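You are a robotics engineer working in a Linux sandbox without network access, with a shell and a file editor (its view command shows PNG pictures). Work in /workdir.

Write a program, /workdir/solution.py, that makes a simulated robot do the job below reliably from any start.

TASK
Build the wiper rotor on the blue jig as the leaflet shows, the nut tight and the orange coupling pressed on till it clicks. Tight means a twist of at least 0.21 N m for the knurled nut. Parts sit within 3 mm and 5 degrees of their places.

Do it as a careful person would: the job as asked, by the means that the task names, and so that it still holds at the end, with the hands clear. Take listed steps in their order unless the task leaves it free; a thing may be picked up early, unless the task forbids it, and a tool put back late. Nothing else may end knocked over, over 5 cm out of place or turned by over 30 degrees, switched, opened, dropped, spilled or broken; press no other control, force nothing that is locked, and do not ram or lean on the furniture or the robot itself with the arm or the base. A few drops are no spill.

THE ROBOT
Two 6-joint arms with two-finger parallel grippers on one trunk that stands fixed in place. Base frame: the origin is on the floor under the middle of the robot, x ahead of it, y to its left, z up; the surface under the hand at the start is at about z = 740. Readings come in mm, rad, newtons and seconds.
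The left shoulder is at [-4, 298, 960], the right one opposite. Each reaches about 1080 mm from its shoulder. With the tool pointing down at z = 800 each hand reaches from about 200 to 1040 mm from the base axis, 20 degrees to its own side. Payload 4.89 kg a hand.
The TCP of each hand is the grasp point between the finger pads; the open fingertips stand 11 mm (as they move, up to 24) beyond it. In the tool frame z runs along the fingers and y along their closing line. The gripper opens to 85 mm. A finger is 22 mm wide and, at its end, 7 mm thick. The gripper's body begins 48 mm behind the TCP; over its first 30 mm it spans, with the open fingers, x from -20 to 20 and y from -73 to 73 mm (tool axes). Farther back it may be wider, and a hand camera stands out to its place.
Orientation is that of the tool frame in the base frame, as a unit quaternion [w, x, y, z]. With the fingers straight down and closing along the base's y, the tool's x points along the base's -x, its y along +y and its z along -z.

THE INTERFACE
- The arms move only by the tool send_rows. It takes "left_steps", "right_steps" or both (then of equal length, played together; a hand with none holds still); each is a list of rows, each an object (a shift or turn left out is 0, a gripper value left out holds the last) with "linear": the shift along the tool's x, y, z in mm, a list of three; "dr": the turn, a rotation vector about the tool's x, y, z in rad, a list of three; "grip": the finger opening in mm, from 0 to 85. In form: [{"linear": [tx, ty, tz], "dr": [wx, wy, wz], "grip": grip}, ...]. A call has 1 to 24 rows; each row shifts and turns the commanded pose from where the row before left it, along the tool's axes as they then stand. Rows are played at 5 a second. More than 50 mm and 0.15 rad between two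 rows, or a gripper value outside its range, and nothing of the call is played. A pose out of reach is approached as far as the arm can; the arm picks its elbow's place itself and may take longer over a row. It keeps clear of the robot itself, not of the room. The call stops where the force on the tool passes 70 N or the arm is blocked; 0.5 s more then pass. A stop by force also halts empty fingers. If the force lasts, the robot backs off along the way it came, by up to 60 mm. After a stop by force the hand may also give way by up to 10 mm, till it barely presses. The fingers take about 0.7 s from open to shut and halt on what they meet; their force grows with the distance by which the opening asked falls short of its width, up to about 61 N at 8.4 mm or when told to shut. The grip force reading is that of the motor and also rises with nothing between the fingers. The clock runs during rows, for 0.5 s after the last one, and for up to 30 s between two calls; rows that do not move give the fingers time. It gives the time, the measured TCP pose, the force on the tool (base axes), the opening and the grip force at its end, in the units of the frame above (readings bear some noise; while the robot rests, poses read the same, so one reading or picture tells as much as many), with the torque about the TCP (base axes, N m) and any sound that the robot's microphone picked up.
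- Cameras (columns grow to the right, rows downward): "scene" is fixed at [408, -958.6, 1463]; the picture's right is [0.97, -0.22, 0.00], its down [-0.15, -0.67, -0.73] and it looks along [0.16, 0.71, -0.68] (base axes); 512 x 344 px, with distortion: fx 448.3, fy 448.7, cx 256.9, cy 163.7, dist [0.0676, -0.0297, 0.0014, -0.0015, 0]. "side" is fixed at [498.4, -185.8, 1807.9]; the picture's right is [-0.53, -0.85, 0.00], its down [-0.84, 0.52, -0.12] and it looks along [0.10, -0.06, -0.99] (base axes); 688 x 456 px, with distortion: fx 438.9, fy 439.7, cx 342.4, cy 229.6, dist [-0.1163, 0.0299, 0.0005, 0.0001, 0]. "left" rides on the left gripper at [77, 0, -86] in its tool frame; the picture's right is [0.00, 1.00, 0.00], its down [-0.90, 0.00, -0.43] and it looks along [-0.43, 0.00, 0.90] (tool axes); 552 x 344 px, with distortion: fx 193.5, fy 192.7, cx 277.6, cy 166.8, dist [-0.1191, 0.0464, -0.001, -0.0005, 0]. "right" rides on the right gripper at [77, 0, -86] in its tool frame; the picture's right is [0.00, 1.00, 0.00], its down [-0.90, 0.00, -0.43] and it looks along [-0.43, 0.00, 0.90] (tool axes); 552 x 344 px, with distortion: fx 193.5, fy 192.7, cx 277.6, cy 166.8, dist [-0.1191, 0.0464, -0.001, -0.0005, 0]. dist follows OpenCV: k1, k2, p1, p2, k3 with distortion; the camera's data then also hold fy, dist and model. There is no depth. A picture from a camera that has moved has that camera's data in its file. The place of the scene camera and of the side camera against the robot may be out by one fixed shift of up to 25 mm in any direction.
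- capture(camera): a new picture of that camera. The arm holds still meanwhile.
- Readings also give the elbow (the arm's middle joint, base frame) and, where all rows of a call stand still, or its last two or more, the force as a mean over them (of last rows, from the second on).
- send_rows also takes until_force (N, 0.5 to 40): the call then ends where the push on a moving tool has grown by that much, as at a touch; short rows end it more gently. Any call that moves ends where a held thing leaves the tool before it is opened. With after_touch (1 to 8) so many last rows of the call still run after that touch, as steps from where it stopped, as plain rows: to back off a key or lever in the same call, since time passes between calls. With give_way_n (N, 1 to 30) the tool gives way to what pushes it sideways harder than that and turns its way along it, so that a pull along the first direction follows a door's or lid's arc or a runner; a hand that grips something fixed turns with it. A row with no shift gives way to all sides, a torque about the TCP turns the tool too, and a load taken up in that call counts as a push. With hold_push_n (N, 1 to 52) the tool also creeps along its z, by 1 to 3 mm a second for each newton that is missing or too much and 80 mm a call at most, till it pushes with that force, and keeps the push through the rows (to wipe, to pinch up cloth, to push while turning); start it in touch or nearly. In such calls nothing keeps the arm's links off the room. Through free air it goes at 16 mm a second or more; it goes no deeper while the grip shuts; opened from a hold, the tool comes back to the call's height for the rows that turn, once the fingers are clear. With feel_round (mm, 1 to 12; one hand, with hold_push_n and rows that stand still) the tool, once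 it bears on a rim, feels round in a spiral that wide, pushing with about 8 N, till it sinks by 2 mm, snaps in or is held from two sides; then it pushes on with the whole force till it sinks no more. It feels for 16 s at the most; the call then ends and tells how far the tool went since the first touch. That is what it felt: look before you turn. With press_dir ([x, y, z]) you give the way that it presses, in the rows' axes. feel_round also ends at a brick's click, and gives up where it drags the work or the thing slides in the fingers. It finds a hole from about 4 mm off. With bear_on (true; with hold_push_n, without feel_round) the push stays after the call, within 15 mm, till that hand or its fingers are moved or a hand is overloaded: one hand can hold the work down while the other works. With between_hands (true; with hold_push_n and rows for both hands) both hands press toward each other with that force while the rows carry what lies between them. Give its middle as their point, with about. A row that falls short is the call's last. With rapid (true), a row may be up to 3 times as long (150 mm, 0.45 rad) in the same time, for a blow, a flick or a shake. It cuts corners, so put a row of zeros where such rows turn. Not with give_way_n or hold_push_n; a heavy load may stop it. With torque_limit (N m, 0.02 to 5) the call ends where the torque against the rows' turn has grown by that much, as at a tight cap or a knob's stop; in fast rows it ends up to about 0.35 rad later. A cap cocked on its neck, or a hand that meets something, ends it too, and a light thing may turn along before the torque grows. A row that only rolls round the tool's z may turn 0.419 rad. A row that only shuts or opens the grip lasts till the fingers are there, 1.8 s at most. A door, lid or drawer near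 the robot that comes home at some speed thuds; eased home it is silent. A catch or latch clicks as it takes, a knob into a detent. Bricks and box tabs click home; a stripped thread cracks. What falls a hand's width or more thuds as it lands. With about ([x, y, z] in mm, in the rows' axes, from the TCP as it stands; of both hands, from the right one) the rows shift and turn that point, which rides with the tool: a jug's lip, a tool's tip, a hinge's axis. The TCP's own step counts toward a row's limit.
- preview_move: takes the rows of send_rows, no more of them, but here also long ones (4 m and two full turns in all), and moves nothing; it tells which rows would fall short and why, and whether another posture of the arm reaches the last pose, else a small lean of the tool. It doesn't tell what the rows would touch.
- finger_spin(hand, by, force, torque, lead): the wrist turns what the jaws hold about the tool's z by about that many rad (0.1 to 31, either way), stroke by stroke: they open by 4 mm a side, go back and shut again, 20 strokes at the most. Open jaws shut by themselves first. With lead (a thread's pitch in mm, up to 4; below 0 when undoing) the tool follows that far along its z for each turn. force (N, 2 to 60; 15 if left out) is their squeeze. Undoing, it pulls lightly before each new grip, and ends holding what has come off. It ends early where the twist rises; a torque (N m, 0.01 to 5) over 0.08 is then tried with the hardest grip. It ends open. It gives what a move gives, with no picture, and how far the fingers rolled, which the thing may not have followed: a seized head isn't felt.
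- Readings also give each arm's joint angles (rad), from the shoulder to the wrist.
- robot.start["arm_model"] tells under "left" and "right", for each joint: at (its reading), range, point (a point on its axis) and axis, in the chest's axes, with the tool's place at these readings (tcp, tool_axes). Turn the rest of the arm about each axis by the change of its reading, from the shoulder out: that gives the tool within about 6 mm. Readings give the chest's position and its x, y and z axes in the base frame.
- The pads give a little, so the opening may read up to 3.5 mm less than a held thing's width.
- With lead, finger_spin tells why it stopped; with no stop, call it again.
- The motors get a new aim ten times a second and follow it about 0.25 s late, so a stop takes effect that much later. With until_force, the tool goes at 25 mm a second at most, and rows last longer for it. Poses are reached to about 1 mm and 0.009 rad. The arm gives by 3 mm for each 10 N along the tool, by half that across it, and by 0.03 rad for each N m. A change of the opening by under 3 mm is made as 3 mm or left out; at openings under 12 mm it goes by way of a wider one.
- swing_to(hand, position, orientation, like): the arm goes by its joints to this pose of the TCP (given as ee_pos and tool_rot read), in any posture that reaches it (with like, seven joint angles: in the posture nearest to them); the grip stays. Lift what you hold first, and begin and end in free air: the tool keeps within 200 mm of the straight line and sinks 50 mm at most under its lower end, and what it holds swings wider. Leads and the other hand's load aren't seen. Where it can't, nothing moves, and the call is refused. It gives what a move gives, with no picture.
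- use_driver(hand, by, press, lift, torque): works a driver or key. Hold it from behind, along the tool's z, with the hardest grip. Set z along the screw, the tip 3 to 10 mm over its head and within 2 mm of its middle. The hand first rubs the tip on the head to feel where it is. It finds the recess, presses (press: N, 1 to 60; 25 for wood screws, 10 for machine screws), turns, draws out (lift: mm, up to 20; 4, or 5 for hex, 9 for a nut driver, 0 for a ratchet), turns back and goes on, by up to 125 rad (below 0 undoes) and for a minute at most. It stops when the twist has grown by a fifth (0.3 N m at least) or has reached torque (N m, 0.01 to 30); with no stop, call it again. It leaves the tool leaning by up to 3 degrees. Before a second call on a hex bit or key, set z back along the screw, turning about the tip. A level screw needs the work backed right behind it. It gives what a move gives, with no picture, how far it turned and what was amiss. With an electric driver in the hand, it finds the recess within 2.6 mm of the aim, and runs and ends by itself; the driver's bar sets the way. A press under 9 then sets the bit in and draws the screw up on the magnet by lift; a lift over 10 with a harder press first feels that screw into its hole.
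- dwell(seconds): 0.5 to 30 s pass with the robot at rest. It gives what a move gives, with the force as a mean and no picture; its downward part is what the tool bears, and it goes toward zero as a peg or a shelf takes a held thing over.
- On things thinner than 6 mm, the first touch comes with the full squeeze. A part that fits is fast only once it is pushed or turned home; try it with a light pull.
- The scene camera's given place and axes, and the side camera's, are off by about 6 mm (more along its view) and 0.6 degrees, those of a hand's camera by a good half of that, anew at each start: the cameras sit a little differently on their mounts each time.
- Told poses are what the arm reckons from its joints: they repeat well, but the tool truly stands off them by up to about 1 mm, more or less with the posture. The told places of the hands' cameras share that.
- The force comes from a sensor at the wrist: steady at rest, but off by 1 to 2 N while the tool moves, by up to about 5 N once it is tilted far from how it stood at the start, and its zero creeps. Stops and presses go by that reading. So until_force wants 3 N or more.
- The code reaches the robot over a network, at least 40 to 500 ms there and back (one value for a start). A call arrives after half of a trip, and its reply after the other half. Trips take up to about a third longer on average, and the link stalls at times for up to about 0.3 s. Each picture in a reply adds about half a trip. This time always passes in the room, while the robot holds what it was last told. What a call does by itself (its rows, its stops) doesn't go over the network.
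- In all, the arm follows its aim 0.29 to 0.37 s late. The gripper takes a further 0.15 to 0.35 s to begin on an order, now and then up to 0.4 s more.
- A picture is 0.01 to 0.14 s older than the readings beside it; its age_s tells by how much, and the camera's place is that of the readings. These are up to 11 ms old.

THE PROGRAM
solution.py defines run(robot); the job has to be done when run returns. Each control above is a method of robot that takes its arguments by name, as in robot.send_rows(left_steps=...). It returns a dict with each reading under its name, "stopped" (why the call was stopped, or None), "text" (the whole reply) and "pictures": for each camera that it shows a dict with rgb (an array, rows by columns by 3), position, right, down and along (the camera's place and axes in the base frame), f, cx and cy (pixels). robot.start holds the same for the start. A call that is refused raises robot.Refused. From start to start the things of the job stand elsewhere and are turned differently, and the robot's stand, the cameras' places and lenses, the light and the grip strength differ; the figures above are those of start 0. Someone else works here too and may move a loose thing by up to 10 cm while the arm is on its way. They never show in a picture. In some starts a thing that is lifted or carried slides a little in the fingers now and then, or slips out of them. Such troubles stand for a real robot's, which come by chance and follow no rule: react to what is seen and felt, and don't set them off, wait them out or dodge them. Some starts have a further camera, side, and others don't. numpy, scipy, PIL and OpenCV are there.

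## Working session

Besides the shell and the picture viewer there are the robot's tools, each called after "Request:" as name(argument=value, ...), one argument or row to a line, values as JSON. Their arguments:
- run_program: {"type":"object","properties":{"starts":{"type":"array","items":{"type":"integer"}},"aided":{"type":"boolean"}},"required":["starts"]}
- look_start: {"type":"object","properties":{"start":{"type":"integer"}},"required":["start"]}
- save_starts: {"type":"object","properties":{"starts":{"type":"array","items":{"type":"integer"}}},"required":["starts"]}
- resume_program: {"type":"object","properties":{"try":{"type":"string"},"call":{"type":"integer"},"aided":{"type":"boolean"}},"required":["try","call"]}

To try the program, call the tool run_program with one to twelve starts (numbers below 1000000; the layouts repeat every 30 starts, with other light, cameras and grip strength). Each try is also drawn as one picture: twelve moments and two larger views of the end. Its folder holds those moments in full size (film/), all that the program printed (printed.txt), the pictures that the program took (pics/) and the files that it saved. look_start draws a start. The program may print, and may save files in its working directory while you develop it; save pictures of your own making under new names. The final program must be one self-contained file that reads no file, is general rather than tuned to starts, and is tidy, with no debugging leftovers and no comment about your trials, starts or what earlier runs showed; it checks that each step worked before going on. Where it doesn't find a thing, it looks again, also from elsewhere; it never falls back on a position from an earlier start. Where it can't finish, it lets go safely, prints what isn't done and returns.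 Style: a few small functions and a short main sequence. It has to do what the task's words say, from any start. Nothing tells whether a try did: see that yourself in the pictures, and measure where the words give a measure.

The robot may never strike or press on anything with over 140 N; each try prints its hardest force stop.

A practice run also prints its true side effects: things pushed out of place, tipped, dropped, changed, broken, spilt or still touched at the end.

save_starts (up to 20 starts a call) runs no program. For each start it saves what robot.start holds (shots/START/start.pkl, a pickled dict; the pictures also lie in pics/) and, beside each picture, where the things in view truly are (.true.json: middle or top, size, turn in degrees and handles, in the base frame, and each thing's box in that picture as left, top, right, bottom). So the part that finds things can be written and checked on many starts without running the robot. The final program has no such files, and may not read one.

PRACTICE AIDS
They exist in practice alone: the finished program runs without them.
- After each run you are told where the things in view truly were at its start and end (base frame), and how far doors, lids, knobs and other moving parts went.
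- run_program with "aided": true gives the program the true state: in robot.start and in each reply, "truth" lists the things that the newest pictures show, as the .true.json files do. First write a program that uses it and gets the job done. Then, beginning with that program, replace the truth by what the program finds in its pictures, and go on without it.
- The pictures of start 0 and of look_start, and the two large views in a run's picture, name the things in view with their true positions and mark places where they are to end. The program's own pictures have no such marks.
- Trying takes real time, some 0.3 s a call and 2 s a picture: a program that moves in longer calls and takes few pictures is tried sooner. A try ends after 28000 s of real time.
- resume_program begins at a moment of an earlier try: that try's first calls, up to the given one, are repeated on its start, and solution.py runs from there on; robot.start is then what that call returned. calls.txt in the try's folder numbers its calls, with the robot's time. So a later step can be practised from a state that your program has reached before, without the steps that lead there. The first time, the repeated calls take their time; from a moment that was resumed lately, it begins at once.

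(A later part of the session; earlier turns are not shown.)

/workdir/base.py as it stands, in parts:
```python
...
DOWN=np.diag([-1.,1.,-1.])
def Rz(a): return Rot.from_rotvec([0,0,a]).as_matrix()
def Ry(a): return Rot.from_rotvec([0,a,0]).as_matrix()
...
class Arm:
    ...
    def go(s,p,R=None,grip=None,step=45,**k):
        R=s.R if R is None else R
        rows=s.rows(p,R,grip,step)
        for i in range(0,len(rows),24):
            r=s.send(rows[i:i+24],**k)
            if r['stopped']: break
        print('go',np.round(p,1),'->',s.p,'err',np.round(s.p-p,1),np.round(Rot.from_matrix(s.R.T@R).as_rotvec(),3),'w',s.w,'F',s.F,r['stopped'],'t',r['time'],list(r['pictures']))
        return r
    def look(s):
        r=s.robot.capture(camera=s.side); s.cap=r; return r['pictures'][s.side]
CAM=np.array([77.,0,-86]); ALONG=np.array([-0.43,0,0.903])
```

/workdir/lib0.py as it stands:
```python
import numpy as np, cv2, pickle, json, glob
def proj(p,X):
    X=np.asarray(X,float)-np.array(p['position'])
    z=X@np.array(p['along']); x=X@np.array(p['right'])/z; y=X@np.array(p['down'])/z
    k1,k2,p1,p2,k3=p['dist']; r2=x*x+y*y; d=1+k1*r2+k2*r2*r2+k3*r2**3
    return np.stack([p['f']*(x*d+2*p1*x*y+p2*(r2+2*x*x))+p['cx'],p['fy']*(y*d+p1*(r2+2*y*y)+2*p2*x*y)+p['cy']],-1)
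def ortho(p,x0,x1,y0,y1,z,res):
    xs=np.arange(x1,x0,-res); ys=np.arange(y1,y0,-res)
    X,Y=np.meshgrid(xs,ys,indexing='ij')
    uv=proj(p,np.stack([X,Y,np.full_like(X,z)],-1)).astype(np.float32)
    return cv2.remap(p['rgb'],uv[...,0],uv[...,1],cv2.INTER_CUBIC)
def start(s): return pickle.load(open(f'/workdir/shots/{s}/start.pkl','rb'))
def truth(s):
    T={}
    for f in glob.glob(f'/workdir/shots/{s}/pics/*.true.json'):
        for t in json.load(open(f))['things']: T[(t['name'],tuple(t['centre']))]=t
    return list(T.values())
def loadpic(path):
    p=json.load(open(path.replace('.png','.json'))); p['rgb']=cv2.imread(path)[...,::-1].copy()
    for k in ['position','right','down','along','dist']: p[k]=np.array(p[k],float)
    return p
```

Request:
run_program(
  starts=[11],
  aided=true,
)

```text
start 11: the program ran to its end; ended at 14 s after 12 calls; force stops 0; side effects: none; picture: runs/004_start11/film.png
truly, at the start (base frame, mm): rotor shaft middle [405.0, 12.0, 832.0], turned 66.0 degrees; guide rod middle [715.0, -255.0, 811.0], turned -90.0 degrees; thrust bush middle [702.0, -178.0, 746.0], turned -41.0 degrees; wiper roller middle [360.0, -311.0, 756.0], turned -67.0 degrees; wiper roller middle [615.0, -525.0, 756.0], turned 138.0 degrees; wiper roller middle [358.0, -408.0, 756.0], turned 66.0 degrees; guide rod middle [715.0, -300.0, 811.0], turned -90.0 degrees; thrust bush middle [504.0, -518.0, 746.0], turned 11.0 degrees; wiper roller middle [445.0, -263.0, 756.0], turned 23.0 degrees; wiper roller middle [446.0, -536.0, 756.0], turned 167.0 degrees; wiper roller middle [499.0, -577.0, 756.0], turned 154.0 degrees; guide rod middle [715.0, -345.0, 811.0], turned -90.0 degrees; thrust bush middle [629.0, -442.0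, 746.0], turned 144.0 degrees; wiper roller middle [579.0, -646.0, 756.0], turned -22.0 degrees; wiper roller middle [572.0, -395.0, 756.0], turned -48.0 degrees; wiper roller middle [719.0, -464.0, 756.0], turned 119.0 degrees
truly, at the end (base frame, mm): rotor shaft middle [405.0, 12.0, 832.0], turned 66.0 degrees; guide rod middle [715.0, -255.0, 811.0], turned -90.0 degrees; thrust bush middle [702.0, -178.0, 746.0], turned -41.0 degrees; wiper roller middle [360.0, -311.0, 756.0], turned -67.0 degrees; wiper roller middle [615.0, -525.0, 756.0], turned 138.0 degrees; wiper roller middle [358.0, -408.0, 756.0], turned 66.0 degrees; guide rod middle [715.0, -300.0, 811.0], turned -90.0 degrees; thrust bush middle [504.0, -518.0, 746.0], turned 11.0 degrees; wiper roller middle [445.0, -263.0, 756.0], turned 23.0 degrees; wiper roller middle [446.0, -536.0, 756.0], turned 167.0 degrees; wiper roller middle [499.0, -577.0, 756.0], turned 154.0 degrees; guide rod middle [715.0, -345.0, 811.0], turned -90.0 degrees; thrust bush middle [629.0, -442.0, 746.0], turned 144.0 degrees; wiper roller middle [579.0, -646.0, 756.0], turned -22.0 degrees; wiper roller middle [572.0, -395.0, 756.0], turned -48.0 degrees; wiper roller middle [719.0, -464.0, 756.0], turned 119.0 degrees
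go [ 500  350 1100] -> [ 499.9  350.5 1099.7] err [-0.1  0.5 -0.3] [-0.004  0.     0.002] w 85.2 F [ 0.8 -0.8  0. ] None t 2.4 []
go [ 550.1 -534.1 1100. ] -> [ 549.9 -534.1 1100.2] err [-0.2  0.   0.2] [0.    0.002 0.   ] w 85.2 F [-0.7  0.1  0.2] None t 3.8 []
go [ 560 -300 1100] -> [ 560.1 -301.3 1099.6] err [ 0.1 -1.3 -0.4] [0. 0. 0.] w 85.2 F [-0.2 -0.3  0.8] None t 6.7 []
{'stopped': None, 'text': 'taken', 'taken': ''}
go [ 700 -300 1100] -> [ 699.7 -300.2 1099.4] err [-0.3 -0.2 -0.6] [ 0.    -0.008  0.   ] w 85.2 F [-0.3  0.4  1.2] None t 8.7 []
go [ 780 -300 1050] -> [ 780.3 -299.1 1051.7] err [0.3 0.9 1.7] [ 0.004  0.004 -0.001] w 85.2 F [-0.2 -0.1  1.1] None t 11.3 []
go [ 780 -200 1050] -> [ 779.3 -199.8 1048.8] err [-0.7  0.2 -1.2] [-0.006  0.004  0.001] w 85.2 F [0.3 0.2 1. ] None t 13.1 []
```

```bash
cd /workdir; ls -R runs/004_start11 | head -50; cat runs/004_start11/calls.txt | cut -c1-200; python3 - <<'E'
import cv2,glob,numpy as np
fs=sorted(glob.glob('runs/004_start11/pics/*right.png'))[-4:]
ims=[cv2.resize(cv2.imread(f)[::-1,::-1],None,fx=1.6,fy=1.6,interpolation=cv2.INTER_CUBIC) for f in fs]
cv2.imwrite('v/a.png',np.vstack([np.hstack(ims[:2]),np.hstack(ims[2:])]))
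E
```

```text
runs/004_start11:
calls.txt
film
film.png
pics
printed.txt
solution.py

runs/004_start11/film:
00_0s.png
01_0s.png
02_7s.png
03_7s.png
04_7s.png
05_13s.png
06_13s.png
07_14s.png
08_14s.png
09_14s.png
10_14s.png
11_14s.png

runs/004_start11/pics:
000_left.json
000_left.png
000_right.json
000_right.png
000_scene.json
000_scene.png
000_side.json
000_side.png
005_right.json
005_right.png
007_right.json
007_right.png
009_right.json
009_right.png
012_right.json
012_right.png
013_side.json
013_side.png
014_scene.json
014_scene.png
1 2.4 s send_rows
2 3.8 s send_rows
3 6.7 s send_rows
4 6.9 s capture
5 8.7 s send_rows
6 8.9 s capture
7 11.3 s send_rows
8 11.5 s capture
9 13.1 s send_rows
10 13.3 s capture
11 13.6 s capture
12 13.9 s capture
```

View /workdir/v/a.png

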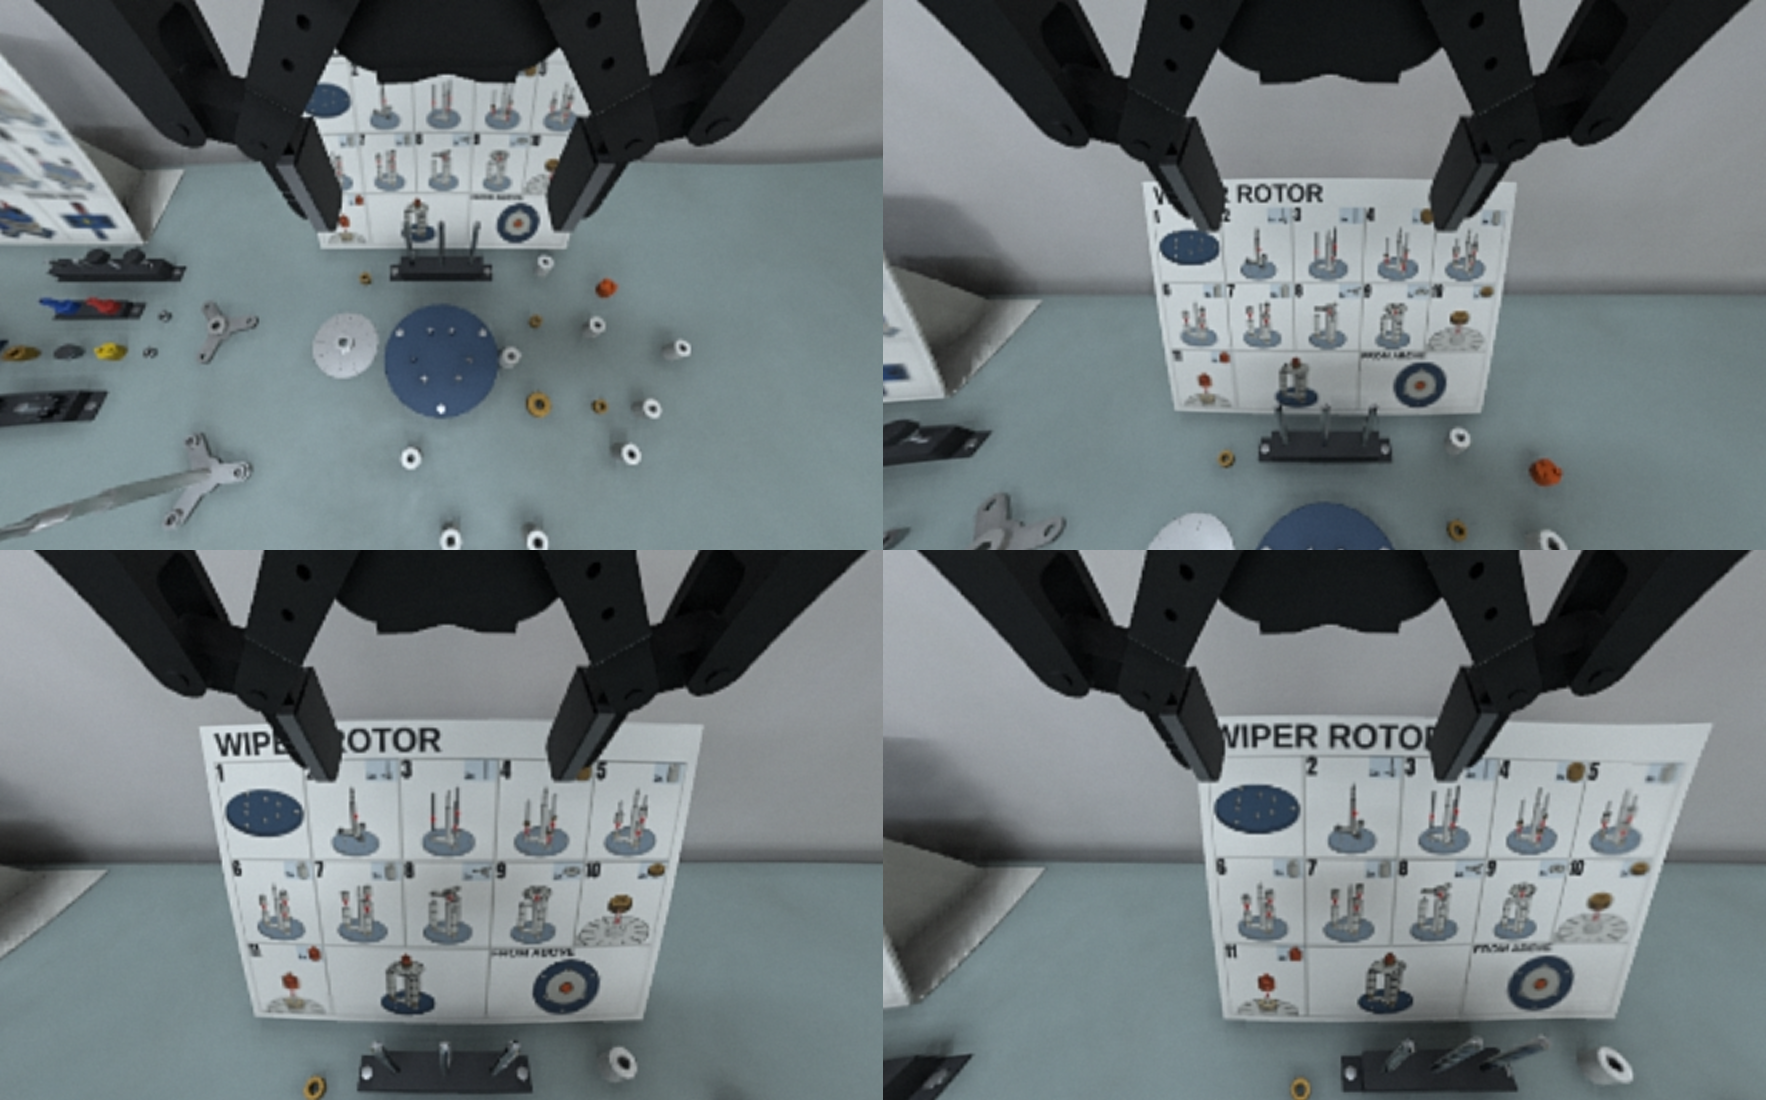

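```bash
cd /workdir; cat >> lib0.py <<'E'
def ray(p,uv):
    K=np.array([[p['f'],0,p['cx']],[0,p['fy'],p['cy']],[0,0,1]])
    x,y=cv2.undistortPointsIter(np.array(uv,float).reshape(1,1,2),K,np.array(p['dist']),None,None,(3,50,1e-8)).ravel()
    d=x*p['right']+y*p['down']+p['along']; return d/np.linalg.norm(d)
def tri(obs):
    A=np.zeros((3,3)); b=np.zeros(3)
    for p,uv in obs:
        d=ray(p,uv); M=np.eye(3)-np.outer(d,d); A+=M; b+=M@p['position']
    return np.linalg.solve(A,b)
E
python3 - <<'E'
from lib0 import *
P=[loadpic(f) for f in sorted(glob.glob('runs/004_start11/pics/*right.png'))[-4:]]
def c(i,x,y):
    x-=883*(i%2); y-=550*(i//2); return P[i],(551-(x+.5)/1.6+.5,343-(y+.5)/1.6+.5)
print(tri([c(1,1142,181),c(2,200,727)]))
print(tri([c(1,1517,181),c(2,702,724),c(3,1711,723)]))
print(tri([c(1,1175,411),c(2,254,1018),c(3,1223,1019),c(0,319,248)]))
print(tri([c(1,1482,412),c(2,644,1019),c(3,1615,1018),c(0,568,248)]))
E
```

```text
[ 915.37642438  -97.89824316 1001.17835533]
[ 914.14343004 -520.72548444 1003.168108  ]
[764.39799271 -95.41079354 735.36247178]
[ 761.89255453 -524.85247391  738.29510016]
```

```bash
cd /workdir; cat > body.py <<'E'
def run(robot):
    L=Arm(robot,'left'); A=Arm(robot,'right')
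    L.go([500,350,1100],DOWN)
    A.go([560,-400,1100],DOWN)
    R=Ry(-np.radians(42))@DOWN
    n=np.array([-0.866,0,0.5]); up=np.array([0.5,0,0.866]); o=np.array([763,0,740.])
    first=True
    for s,ys in [(250,[-470,-390,-310,-230,-160]),(175,[-160,-230,-310,-390,-470])]:
        for y in ys:
            cam=o+up*s+n*138+[0,y,0]
            p=cam-R@CAM
            if first: A.go(p+n*80,R); first=False
            A.go(p,R); A.look()
    cam=o+up*150+n*140+[0,-300,0]; A.go(cam-R@CAM,R); A.look()
    cam=o+up*175+n*140+[0,-140,0]; A.go(cam-R@CAM,R)
    cam=o+up*85+n*140+[0,-140,0]; A.go(cam-R@CAM,R); A.look()
E
cat base.py body.py > solution.py
```

```text
(no output)
```

Request:
run_program(
  starts=[11],
)

```text
start 11: the program ran to its end; ended at 31 s after 28 calls; force stops 0; side effects: none; picture: runs/005_start11/film.png
truly, at the start (base frame, mm): rotor shaft middle [405.0, 12.0, 832.0], turned 66.0 degrees; guide rod middle [715.0, -255.0, 811.0], turned -90.0 degrees; thrust bush middle [702.0, -178.0, 746.0], turned -41.0 degrees; wiper roller middle [360.0, -311.0, 756.0], turned -67.0 degrees; wiper roller middle [615.0, -525.0, 756.0], turned 138.0 degrees; wiper roller middle [358.0, -408.0, 756.0], turned 66.0 degrees; guide rod middle [715.0, -300.0, 811.0], turned -90.0 degrees; thrust bush middle [504.0, -518.0, 746.0], turned 11.0 degrees; wiper roller middle [445.0, -263.0, 756.0], turned 23.0 degrees; wiper roller middle [446.0, -536.0, 756.0], turned 167.0 degrees; wiper roller middle [499.0, -577.0, 756.0], turned 154.0 degrees; guide rod middle [715.0, -345.0, 811.0], turned -90.0 degrees; thrust bush middle [629.0, -442.0, 746.0], turned 144.0 degrees; wiper roller middle [579.0, -646.0, 756.0], turned -22.0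 degrees; wiper roller middle [572.0, -395.0, 756.0], turned -48.0 degrees; wiper roller middle [719.0, -464.0, 756.0], turned 119.0 degrees
truly, at the end (base frame, mm): rotor shaft middle [405.0, 12.0, 832.0], turned 66.0 degrees; guide rod middle [715.0, -255.0, 811.0], turned -90.0 degrees; thrust bush middle [702.0, -178.0, 746.0], turned -41.0 degrees; wiper roller middle [360.0, -311.0, 756.0], turned -67.0 degrees; wiper roller middle [615.0, -525.0, 756.0], turned 138.0 degrees; wiper roller middle [358.0, -408.0, 756.0], turned 66.0 degrees; guide rod middle [715.0, -300.0, 811.0], turned -90.0 degrees; thrust bush middle [504.0, -518.0, 746.0], turned 11.0 degrees; wiper roller middle [445.0, -263.0, 756.0], turned 23.0 degrees; wiper roller middle [446.0, -536.0, 756.0], turned 167.0 degrees; wiper roller middle [499.0, -577.0, 756.0], turned 154.0 degrees; guide rod middle [715.0, -345.0, 811.0], turned -90.0 degrees; thrust bush middle [629.0, -442.0, 746.0], turned 144.0 degrees; wiper roller middle [579.0, -646.0, 756.0], turned -22.0 degrees; wiper roller middle [572.0, -395.0, 756.0], turned -48.0 degrees; wiper roller middle [719.0, -464.0, 756.0], turned 119.0 degrees
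go [ 500  350 1100] -> [ 499.9  350.5 1099.7] err [-0.1  0.5 -0.3] [-0.004  0.     0.002] w 85.2 F [ 0.8 -0.8  0. ] None t 2.4 []
go [ 560 -400 1100] -> [ 559.8 -399.9 1100.5] err [-0.2  0.1  0.5] [-0.004  0.     0.   ] w 85.2 F [-0.6 -0.1 -0.1] None t 4.0 []
go [ 814.  -470.  1053.1] -> [ 813.8 -469.7 1052.7] err [-0.2  0.3 -0.4] [ 0.006 -0.009 -0.002] w 85.2 F [0.7 0.8 1. ] None t 6.0 []
go [ 883.3 -470.  1013.1] -> [ 883.4 -470.5 1014.5] err [ 0.1 -0.5  1.4] [0.003 0.008 0.003] w 85.2 F [1.  0.4 1.1] None t 8.1 []
go [ 883.3 -390.  1013.1] -> [ 884.  -391.1 1012.3] err [ 0.7 -1.1 -0.8] [-0.008 -0.001 -0.003] w 85.2 F [0.4 0.6 1.1] None t 10.6 []
go [ 883.3 -310.  1013.1] -> [ 883.4 -310.5 1012.4] err [ 0.1 -0.5 -0.7] [-0.002 -0.001  0.001] w 85.2 F [0.8 0.4 1.6] None t 12.1 []
go [ 883.3 -230.  1013.1] -> [ 882.7 -230.2 1014.1] err [-0.6 -0.2  1. ] [0.004 0.008 0.   ] w 85.2 F [ 1.  -0.5  1.6] None t 13.7 []
go [ 883.3 -160.  1013.1] -> [ 884.  -159.7 1013.4] err [0.7 0.3 0.3] [ 0.001 -0.001  0.002] w 85.2 F [0.9 0.2 1.4] None t 15.2 []
go [ 845.8 -160.   948.2] -> [ 845.  -159.1  948.2] err [-0.8  0.9  0. ] [-0.003 -0.001 -0.003] w 85.2 F [0.9 0.2 1.3] None t 17.7 []
go [ 845.8 -230.   948.2] -> [ 845.7 -229.5  948. ] err [-0.1  0.5 -0.2] [ 0.003 -0.001  0.003] w 85.2 F [1.1 0.9 1. ] None t 19.2 []
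go [ 845.8 -310.   948.2] -> [ 845.5 -310.4  948.5] err [-0.3 -0.4  0.3] [-0.001 -0.001 -0.002] w 85.2 F [0.6 1.1 1.2] None t 20.8 []
go [ 845.8 -390.   948.2] -> [ 846.  -390.   948.6] err [0.2 0.  0.4] [-0.001 -0.001 -0.004] w 85.2 F [0.9 0.7 0.7] None t 22.3 []
go [ 845.8 -470.   948.2] -> [ 845.5 -469.7  947.5] err [-0.3  0.3 -0.7] [ 0.002 -0.001  0.006] w 85.2 F [0.2 1.1 1.7] None t 23.9 []
go [ 831.5 -300.   927.5] -> [ 832.8 -299.6  927.9] err [1.3 0.4 0.4] [-0.005 -0.001 -0.002] w 85.2 F [ 0.9 -0.2  1.4] None t 25.9 []
go [ 844.  -140.   949.2] -> [ 843.6 -141.1  949.2] err [-0.4 -1.1  0. ] [ 0.002  0.005 -0.001] w 85.2 F [0.5 0.4 1. ] None t 28.7 []
go [ 799.  -140.   871.2] -> [ 798.1 -139.2  871.8] err [-0.9  0.8  0.6] [-0.002 -0.001  0.001] w 85.2 F [0.2 0.3 1. ] None t 30.8 []
```

```bash
cd /workdir; python3 - <<'E'
from lib0 import *
P=[loadpic(f) for f in sorted(glob.glob('runs/005_start11/pics/*right.png'))[1:]]
up=np.array([0.5,0,0.866]); o=np.array([763,0,740.])
def panel(p,y,s,w=50,h=55,res=0.25):
    S,Y=np.meshgrid(np.arange(s+h,s-h,-res),np.arange(y+w,y-w,-res),indexing='ij')
    X=o+S[...,None]*up+Y[...,None]*np.array([0,1,0])
    uv=proj(p,X).astype(np.float32)
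    im=cv2.remap(p['rgb'],uv[...,0],uv[...,1],cv2.INTER_LANCZOS4).astype(np.float32)
    im=im/np.percentile(im,85,axis=(0,1))*230
    im=im+0.8*(im-cv2.GaussianBlur(im,(0,0),3))
    return np.clip(im,0,255).astype(np.uint8)[...,::-1]
ys=[-148,-229,-310,-391,-472]
r1=[panel(P[4-i],y,222) for i,y in enumerate(ys)]
r2=[panel(P[5+i],y,135) for i,y in enumerate(ys)]
r3=[panel(P[11],-148,52),panel(P[11],-229,52),panel(P[10],-270,52),panel(P[9],-432,52),panel(P[6],-270,52)]
cv2.imwrite('v/a.png',np.vstack([np.hstack(r) for r in (r1,r2,r3)]))
E
```

```text
(no output)
```

View /workdir/v/a.png

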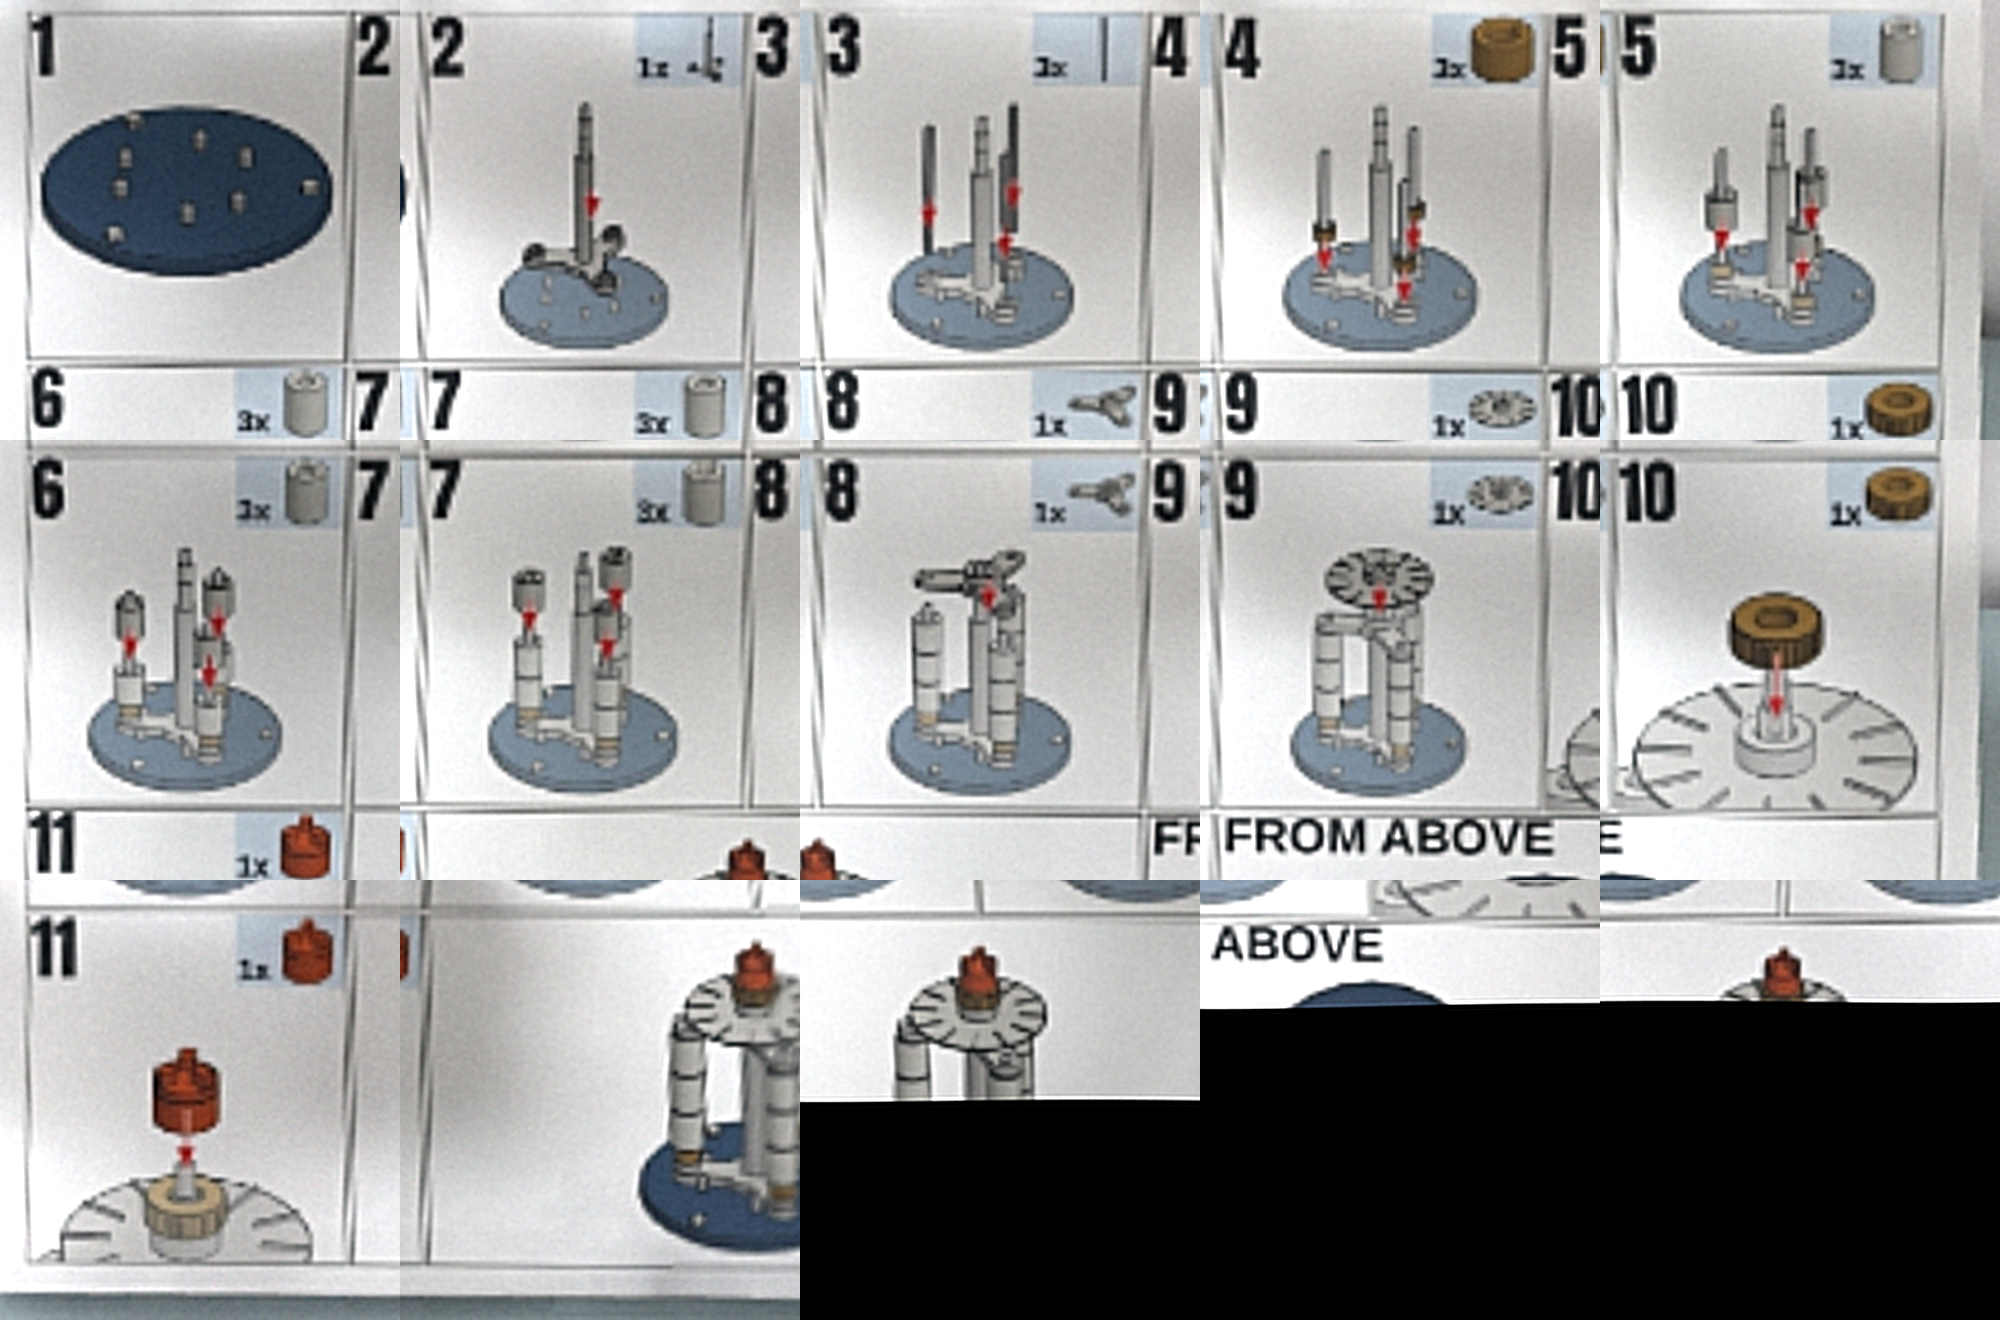

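```bash
cd /workdir
cat >> base.py <<'E'
def view(A,cam,az,tilt=0,via=None):
    R=Rz(np.radians(az))@Ry(-np.radians(tilt))@DOWN
    p=np.array(cam,float)-R@CAM
    if via:
        A.go([A.p[0],A.p[1],via]); A.go([p[0],p[1],via],R)
    A.go(p,R); return A.look()
E
cat > body.py <<'E'
def run(robot):
    L=Arm(robot,'left'); A=Arm(robot,'right')
    L.go([500,450,1100],DOWN)
    # jig
    view(A,[555,-300,880],0,via=1000); view(A,[565,-310,880],90); view(A,[480,-300,870],0)
    # nut
    view(A,[505,-445,875],0,via=900); view(A,[420,-445,875],0)
    # coupling
    view(A,[670,-555,875],0,via=900); view(A,[675,-560,875],90); view(A,[600,-555,860],0,20)
    # disc
    view(A,[600,-165,875],0,via=960); view(A,[520,-165,860],0,20)
    # rods
    view(A,[715,-400,940],90,via=1000); view(A,[680,-300,920],0,via=1000)
    # spider
    view(A,[630,45,875],0,via=1000); view(A,[550,45,860],0,20)
    # shaft
    view(A,[405,12,970],0,via=1000); view(A,[405,12,980],90);
    view(A,[405,-60,960],90,30,via=1050); view(A,[335,12,960],0,30,via=1050)
    view(A,[405,-100,880],90,20,via=1050)
    view(A,[300,12,880],0,20,via=1050)
E
sed -i "s/        print('go'/        if r['stopped'] or VERB: print('go'/; 1a VERB=0" base.py
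cat base.py body.py > solution.py
```

```text
(no output)
```

```bash
cd /workdir; sed -i 's/\[405,-100,880\]/[405,-150,880]/; s/view(A,\[300,12,880\],0,20,via=1050)/view(A,[525,-110,880],135,20,via=1050)/' body.py; sed -i "s/^    print('go'/    if r['stopped'] or VERB: print('go'/; s/^        print('go'/        if r['stopped'] or VERB: print('go'/" base.py; cat base.py body.py > solution.py; grep -n VERB solution.py
```

```text
2:VERB=0
33:        if r['stopped'] or VERB: print('go',np.round(p,1),'->',s.p,'err',np.round(s.p-p,1),np.round(Rot.from_matrix(s.R.T@R).as_rotvec(),3),'w',s.w,'F',s.F,r['stopped'],'t',r['time'],list(r['pictures']))
```

Request:
run_program(
  starts=[11],
)

```text
start 11: the program ran to its end; ended at 101 s after 65 calls; force stops 0; side effects: none; picture: runs/006_start11/film.png
truly, at the start (base frame, mm): rotor shaft middle [405.0, 12.0, 832.0], turned 66.0 degrees; guide rod middle [715.0, -255.0, 811.0], turned -90.0 degrees; thrust bush middle [702.0, -178.0, 746.0], turned -41.0 degrees; wiper roller middle [360.0, -311.0, 756.0], turned -67.0 degrees; wiper roller middle [615.0, -525.0, 756.0], turned 138.0 degrees; wiper roller middle [358.0, -408.0, 756.0], turned 66.0 degrees; guide rod middle [715.0, -300.0, 811.0], turned -90.0 degrees; thrust bush middle [504.0, -518.0, 746.0], turned 11.0 degrees; wiper roller middle [445.0, -263.0, 756.0], turned 23.0 degrees; wiper roller middle [446.0, -536.0, 756.0], turned 167.0 degrees; wiper roller middle [499.0, -577.0, 756.0], turned 154.0 degrees; guide rod middle [715.0, -345.0, 811.0], turned -90.0 degrees; thrust bush middle [629.0, -442.0, 746.0], turned 144.0 degrees; wiper roller middle [579.0, -646.0, 756.0], turned -22.0 degrees; wiper roller middle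 [572.0, -395.0, 756.0], turned -48.0 degrees; wiper roller middle [719.0, -464.0, 756.0], turned 119.0 degrees
truly, at the end (base frame, mm): rotor shaft middle [405.0, 12.0, 832.0], turned 66.0 degrees; guide rod middle [715.0, -255.0, 811.0], turned -90.0 degrees; thrust bush middle [702.0, -178.0, 746.0], turned -41.0 degrees; wiper roller middle [360.0, -311.0, 756.0], turned -67.0 degrees; wiper roller middle [615.0, -525.0, 756.0], turned 138.0 degrees; wiper roller middle [358.0, -408.0, 756.0], turned 66.0 degrees; guide rod middle [715.0, -300.0, 811.0], turned -90.0 degrees; thrust bush middle [504.0, -518.0, 746.0], turned 11.0 degrees; wiper roller middle [445.0, -263.0, 756.0], turned 23.0 degrees; wiper roller middle [446.0, -536.0, 756.0], turned 167.0 degrees; wiper roller middle [499.0, -577.0, 756.0], turned 154.0 degrees; guide rod middle [715.0, -345.0, 811.0], turned -90.0 degrees; thrust bush middle [629.0, -442.0, 746.0], turned 144.0 degrees; wiper roller middle [579.0, -646.0, 756.0], turned -22.0 degrees; wiper roller middle [572.0, -395.0, 756.0], turned -48.0 degrees; wiper roller middle [719.0, -464.0, 756.0], turned 119.0 degrees
```

```bash
cd /workdir; cat >> lib0.py <<'E'
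def zoom(p,X,half,n=400,gain=True):
    X=np.array(X,float); a=X-p['position']; a/=np.linalg.norm(a)
    up=p['down'] if abs(a[2])>0.95 else np.array([0,0,1.])
    r=np.cross(a,up); r/=np.linalg.norm(r); d=np.cross(a,r)
    g=np.linspace(-half,half,n); U,V=np.meshgrid(g,g)
    uv=proj(p,X+U[...,None]*r+V[...,None]*d).astype(np.float32)
    im=cv2.remap(p['rgb'],uv[...,0],uv[...,1],cv2.INTER_LANCZOS4).astype(np.float32)
    if gain: im=im*min(2.0,245/np.percentile(im,99.5))
    return np.clip(im,0,255).astype(np.uint8)[...,::-1].copy()
def sheet(ims,cols,name='v/a.png'):
    ims=list(ims); h=max(i.shape[0] for i in ims); w=max(i.shape[1] for i in ims)
    ims=[cv2.copyMakeBorder(i,0,h-i.shape[0],0,w-i.shape[1],0) for i in ims]
    while len(ims)%cols: ims.append(ims[0]*0)
    cv2.imwrite(name,np.vstack([np.hstack(ims[i:i+cols]) for i in range(0,len(ims),cols)]))
def pics(run,cam='right'):
    d=glob.glob(f'/workdir/runs/{run:03d}_*')[0]
    return [loadpic(f) for f in sorted(glob.glob(f'{d}/pics/*{cam}.png'))[1:]]
E
python3 - <<'E'
from lib0 import *
P=pics(6)
T=[([565,-300,750],90)]*3+[([510,-445,748],30)]*2+[([675,-555,755],30)]*3+[([605,-165,745],60)]*2+[([715,-300,860],60)]*2+[([630,45,748],70)]*2+[([405,12,800],70),([405,12,800],70),([405,12,900],40),([405,12,900],40),([405,12,770],70),([405,12,770],70)]
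sheet([zoom(p,*t) for p,t in zip(P,T)],5)
E
```

```text
(no output)
```

View /workdir/v/a.png

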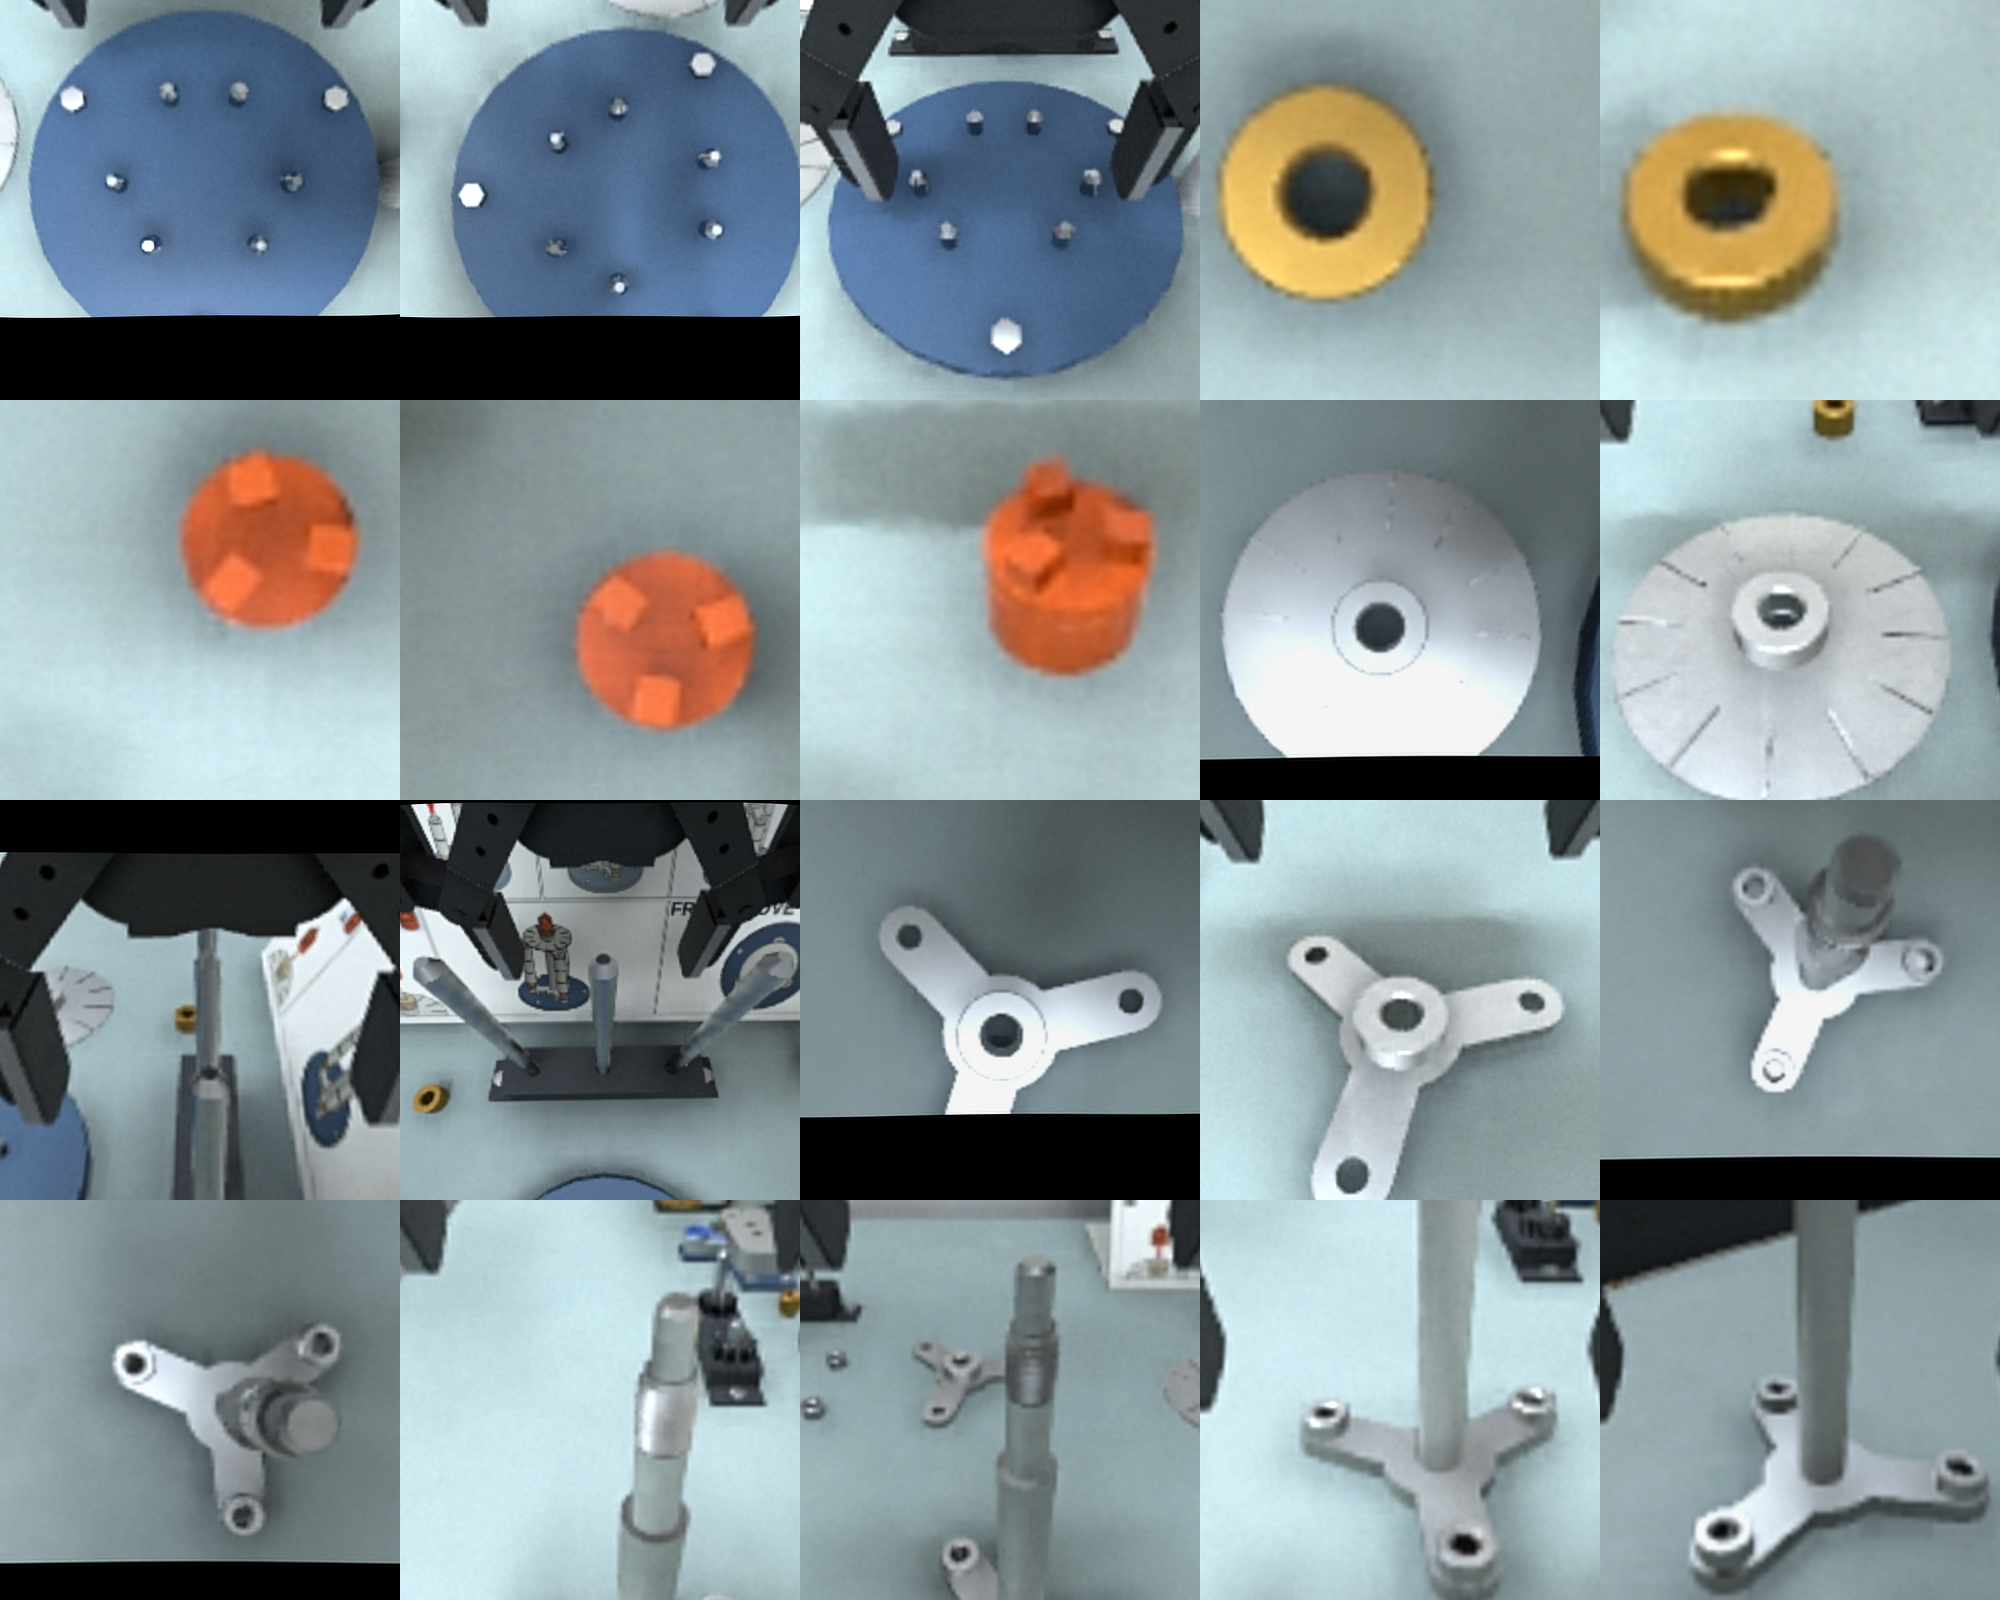

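```bash
cd /workdir; cat > meas.py <<'E'
from lib0 import *
from scipy.optimize import least_squares
from scipy.spatial.transform import Rotation as Rot
from scipy.ndimage import gaussian_filter1d
def corr(p,d):
    q=dict(p); R=np.stack([p['right'],p['down'],p['along']],1)
    U,_,V=np.linalg.svd(R); R=U@V
    q['position']=p['position']+R@d[:3]; R=R@Rot.from_rotvec(d[3:6]).as_matrix()
    q['right'],q['down'],q['along']=R.T; return q
def norm(p,uv):
    K=np.array([[p['f'],0,p['cx']],[0,p['fy'],p['cy']],[0,0,1]])
    return cv2.undistortPointsIter(np.array(uv,float).reshape(-1,1,2),K,np.array(p['dist']),None,None,(3,50,1e-8)).reshape(-1,2)
def onplane(p,xy,z):
    d=xy[:,:1]*p['right']+xy[:,1:]*p['down']+p['along']
    return p['position']+d*((z-p['position'][2])/d[:,2:])
def edges(p,c,r,s=3,angs=None):
    a=np.linspace(0,2*np.pi,72,endpoint=False) if angs is None else np.radians(angs)
    t=np.arange(-s,s+.01,.1); N=np.stack([np.cos(a),np.sin(a),0*a],1)
    X=np.array(c,float)+N[:,None]*(r+t)[None,:,None]
    uv=proj(p,X).astype(np.float32)
    im=cv2.remap(p['rgb'].astype(np.float32),uv[...,0],uv[...,1],cv2.INTER_CUBIC)
    g=np.linalg.norm(gaussian_filter1d(im,4,axis=1,order=1),axis=2)
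    k=g.argmax(1); u=uv[np.arange(len(a)),k]
    ok=(k>2)&(k<len(t)-3)&(u[:,0]>3)&(u[:,0]<548)&(u[:,1]>3)&(u[:,1]<340)&(im.max(2).min(1)>28)
    return norm(p,u[ok]) if ok.sum() else np.zeros((0,2))
def circ(P,c,r,s=3,fixz=False,it=3):
    x=np.array([*c,r],float)
    for i in range(it):
        E=[edges(p,x[:3],x[3],s if i==0 else min(s,1.5)) for p in P]
        f=lambda x: np.concatenate([np.linalg.norm(onplane(p,e,c[2] if fixz else x[2])[:,:2]-x[:2],axis=1)-x[3] for p,e in zip(P,E)])
        o=least_squares(f,x,loss='cauchy',f_scale=.2); x=o.x
    return np.round(x,2),round(np.median(abs(o.fun)),2)
E
python3 - <<'E'
from meas import *
P=pics(6)
# circles: views, centre, radius
C=[([0,1],[565,-300,750],80),([3,4],[510,-445,750],16),([3,4],[510,-445,750],7),([8],[605,-165,743],48),([12,13],[630,45,756],5.5)]
ims=[]
for i,c,z,h in [(0,(565,-300),750,100),(1,(565,-300),750,100),(3,(510,-440),750,30),(8,(605,-165),745,60),(12,(630,45),748,70),(5,(680,-565),765,30)]:
    ims.append(cv2.resize(ortho(P[i],c[0]-h,c[0]+h,c[1]-h,c[1]+h,z,h/200)[...,::-1],(400,400)))
sheet(ims,3)
E
```

```text
(no output)
```

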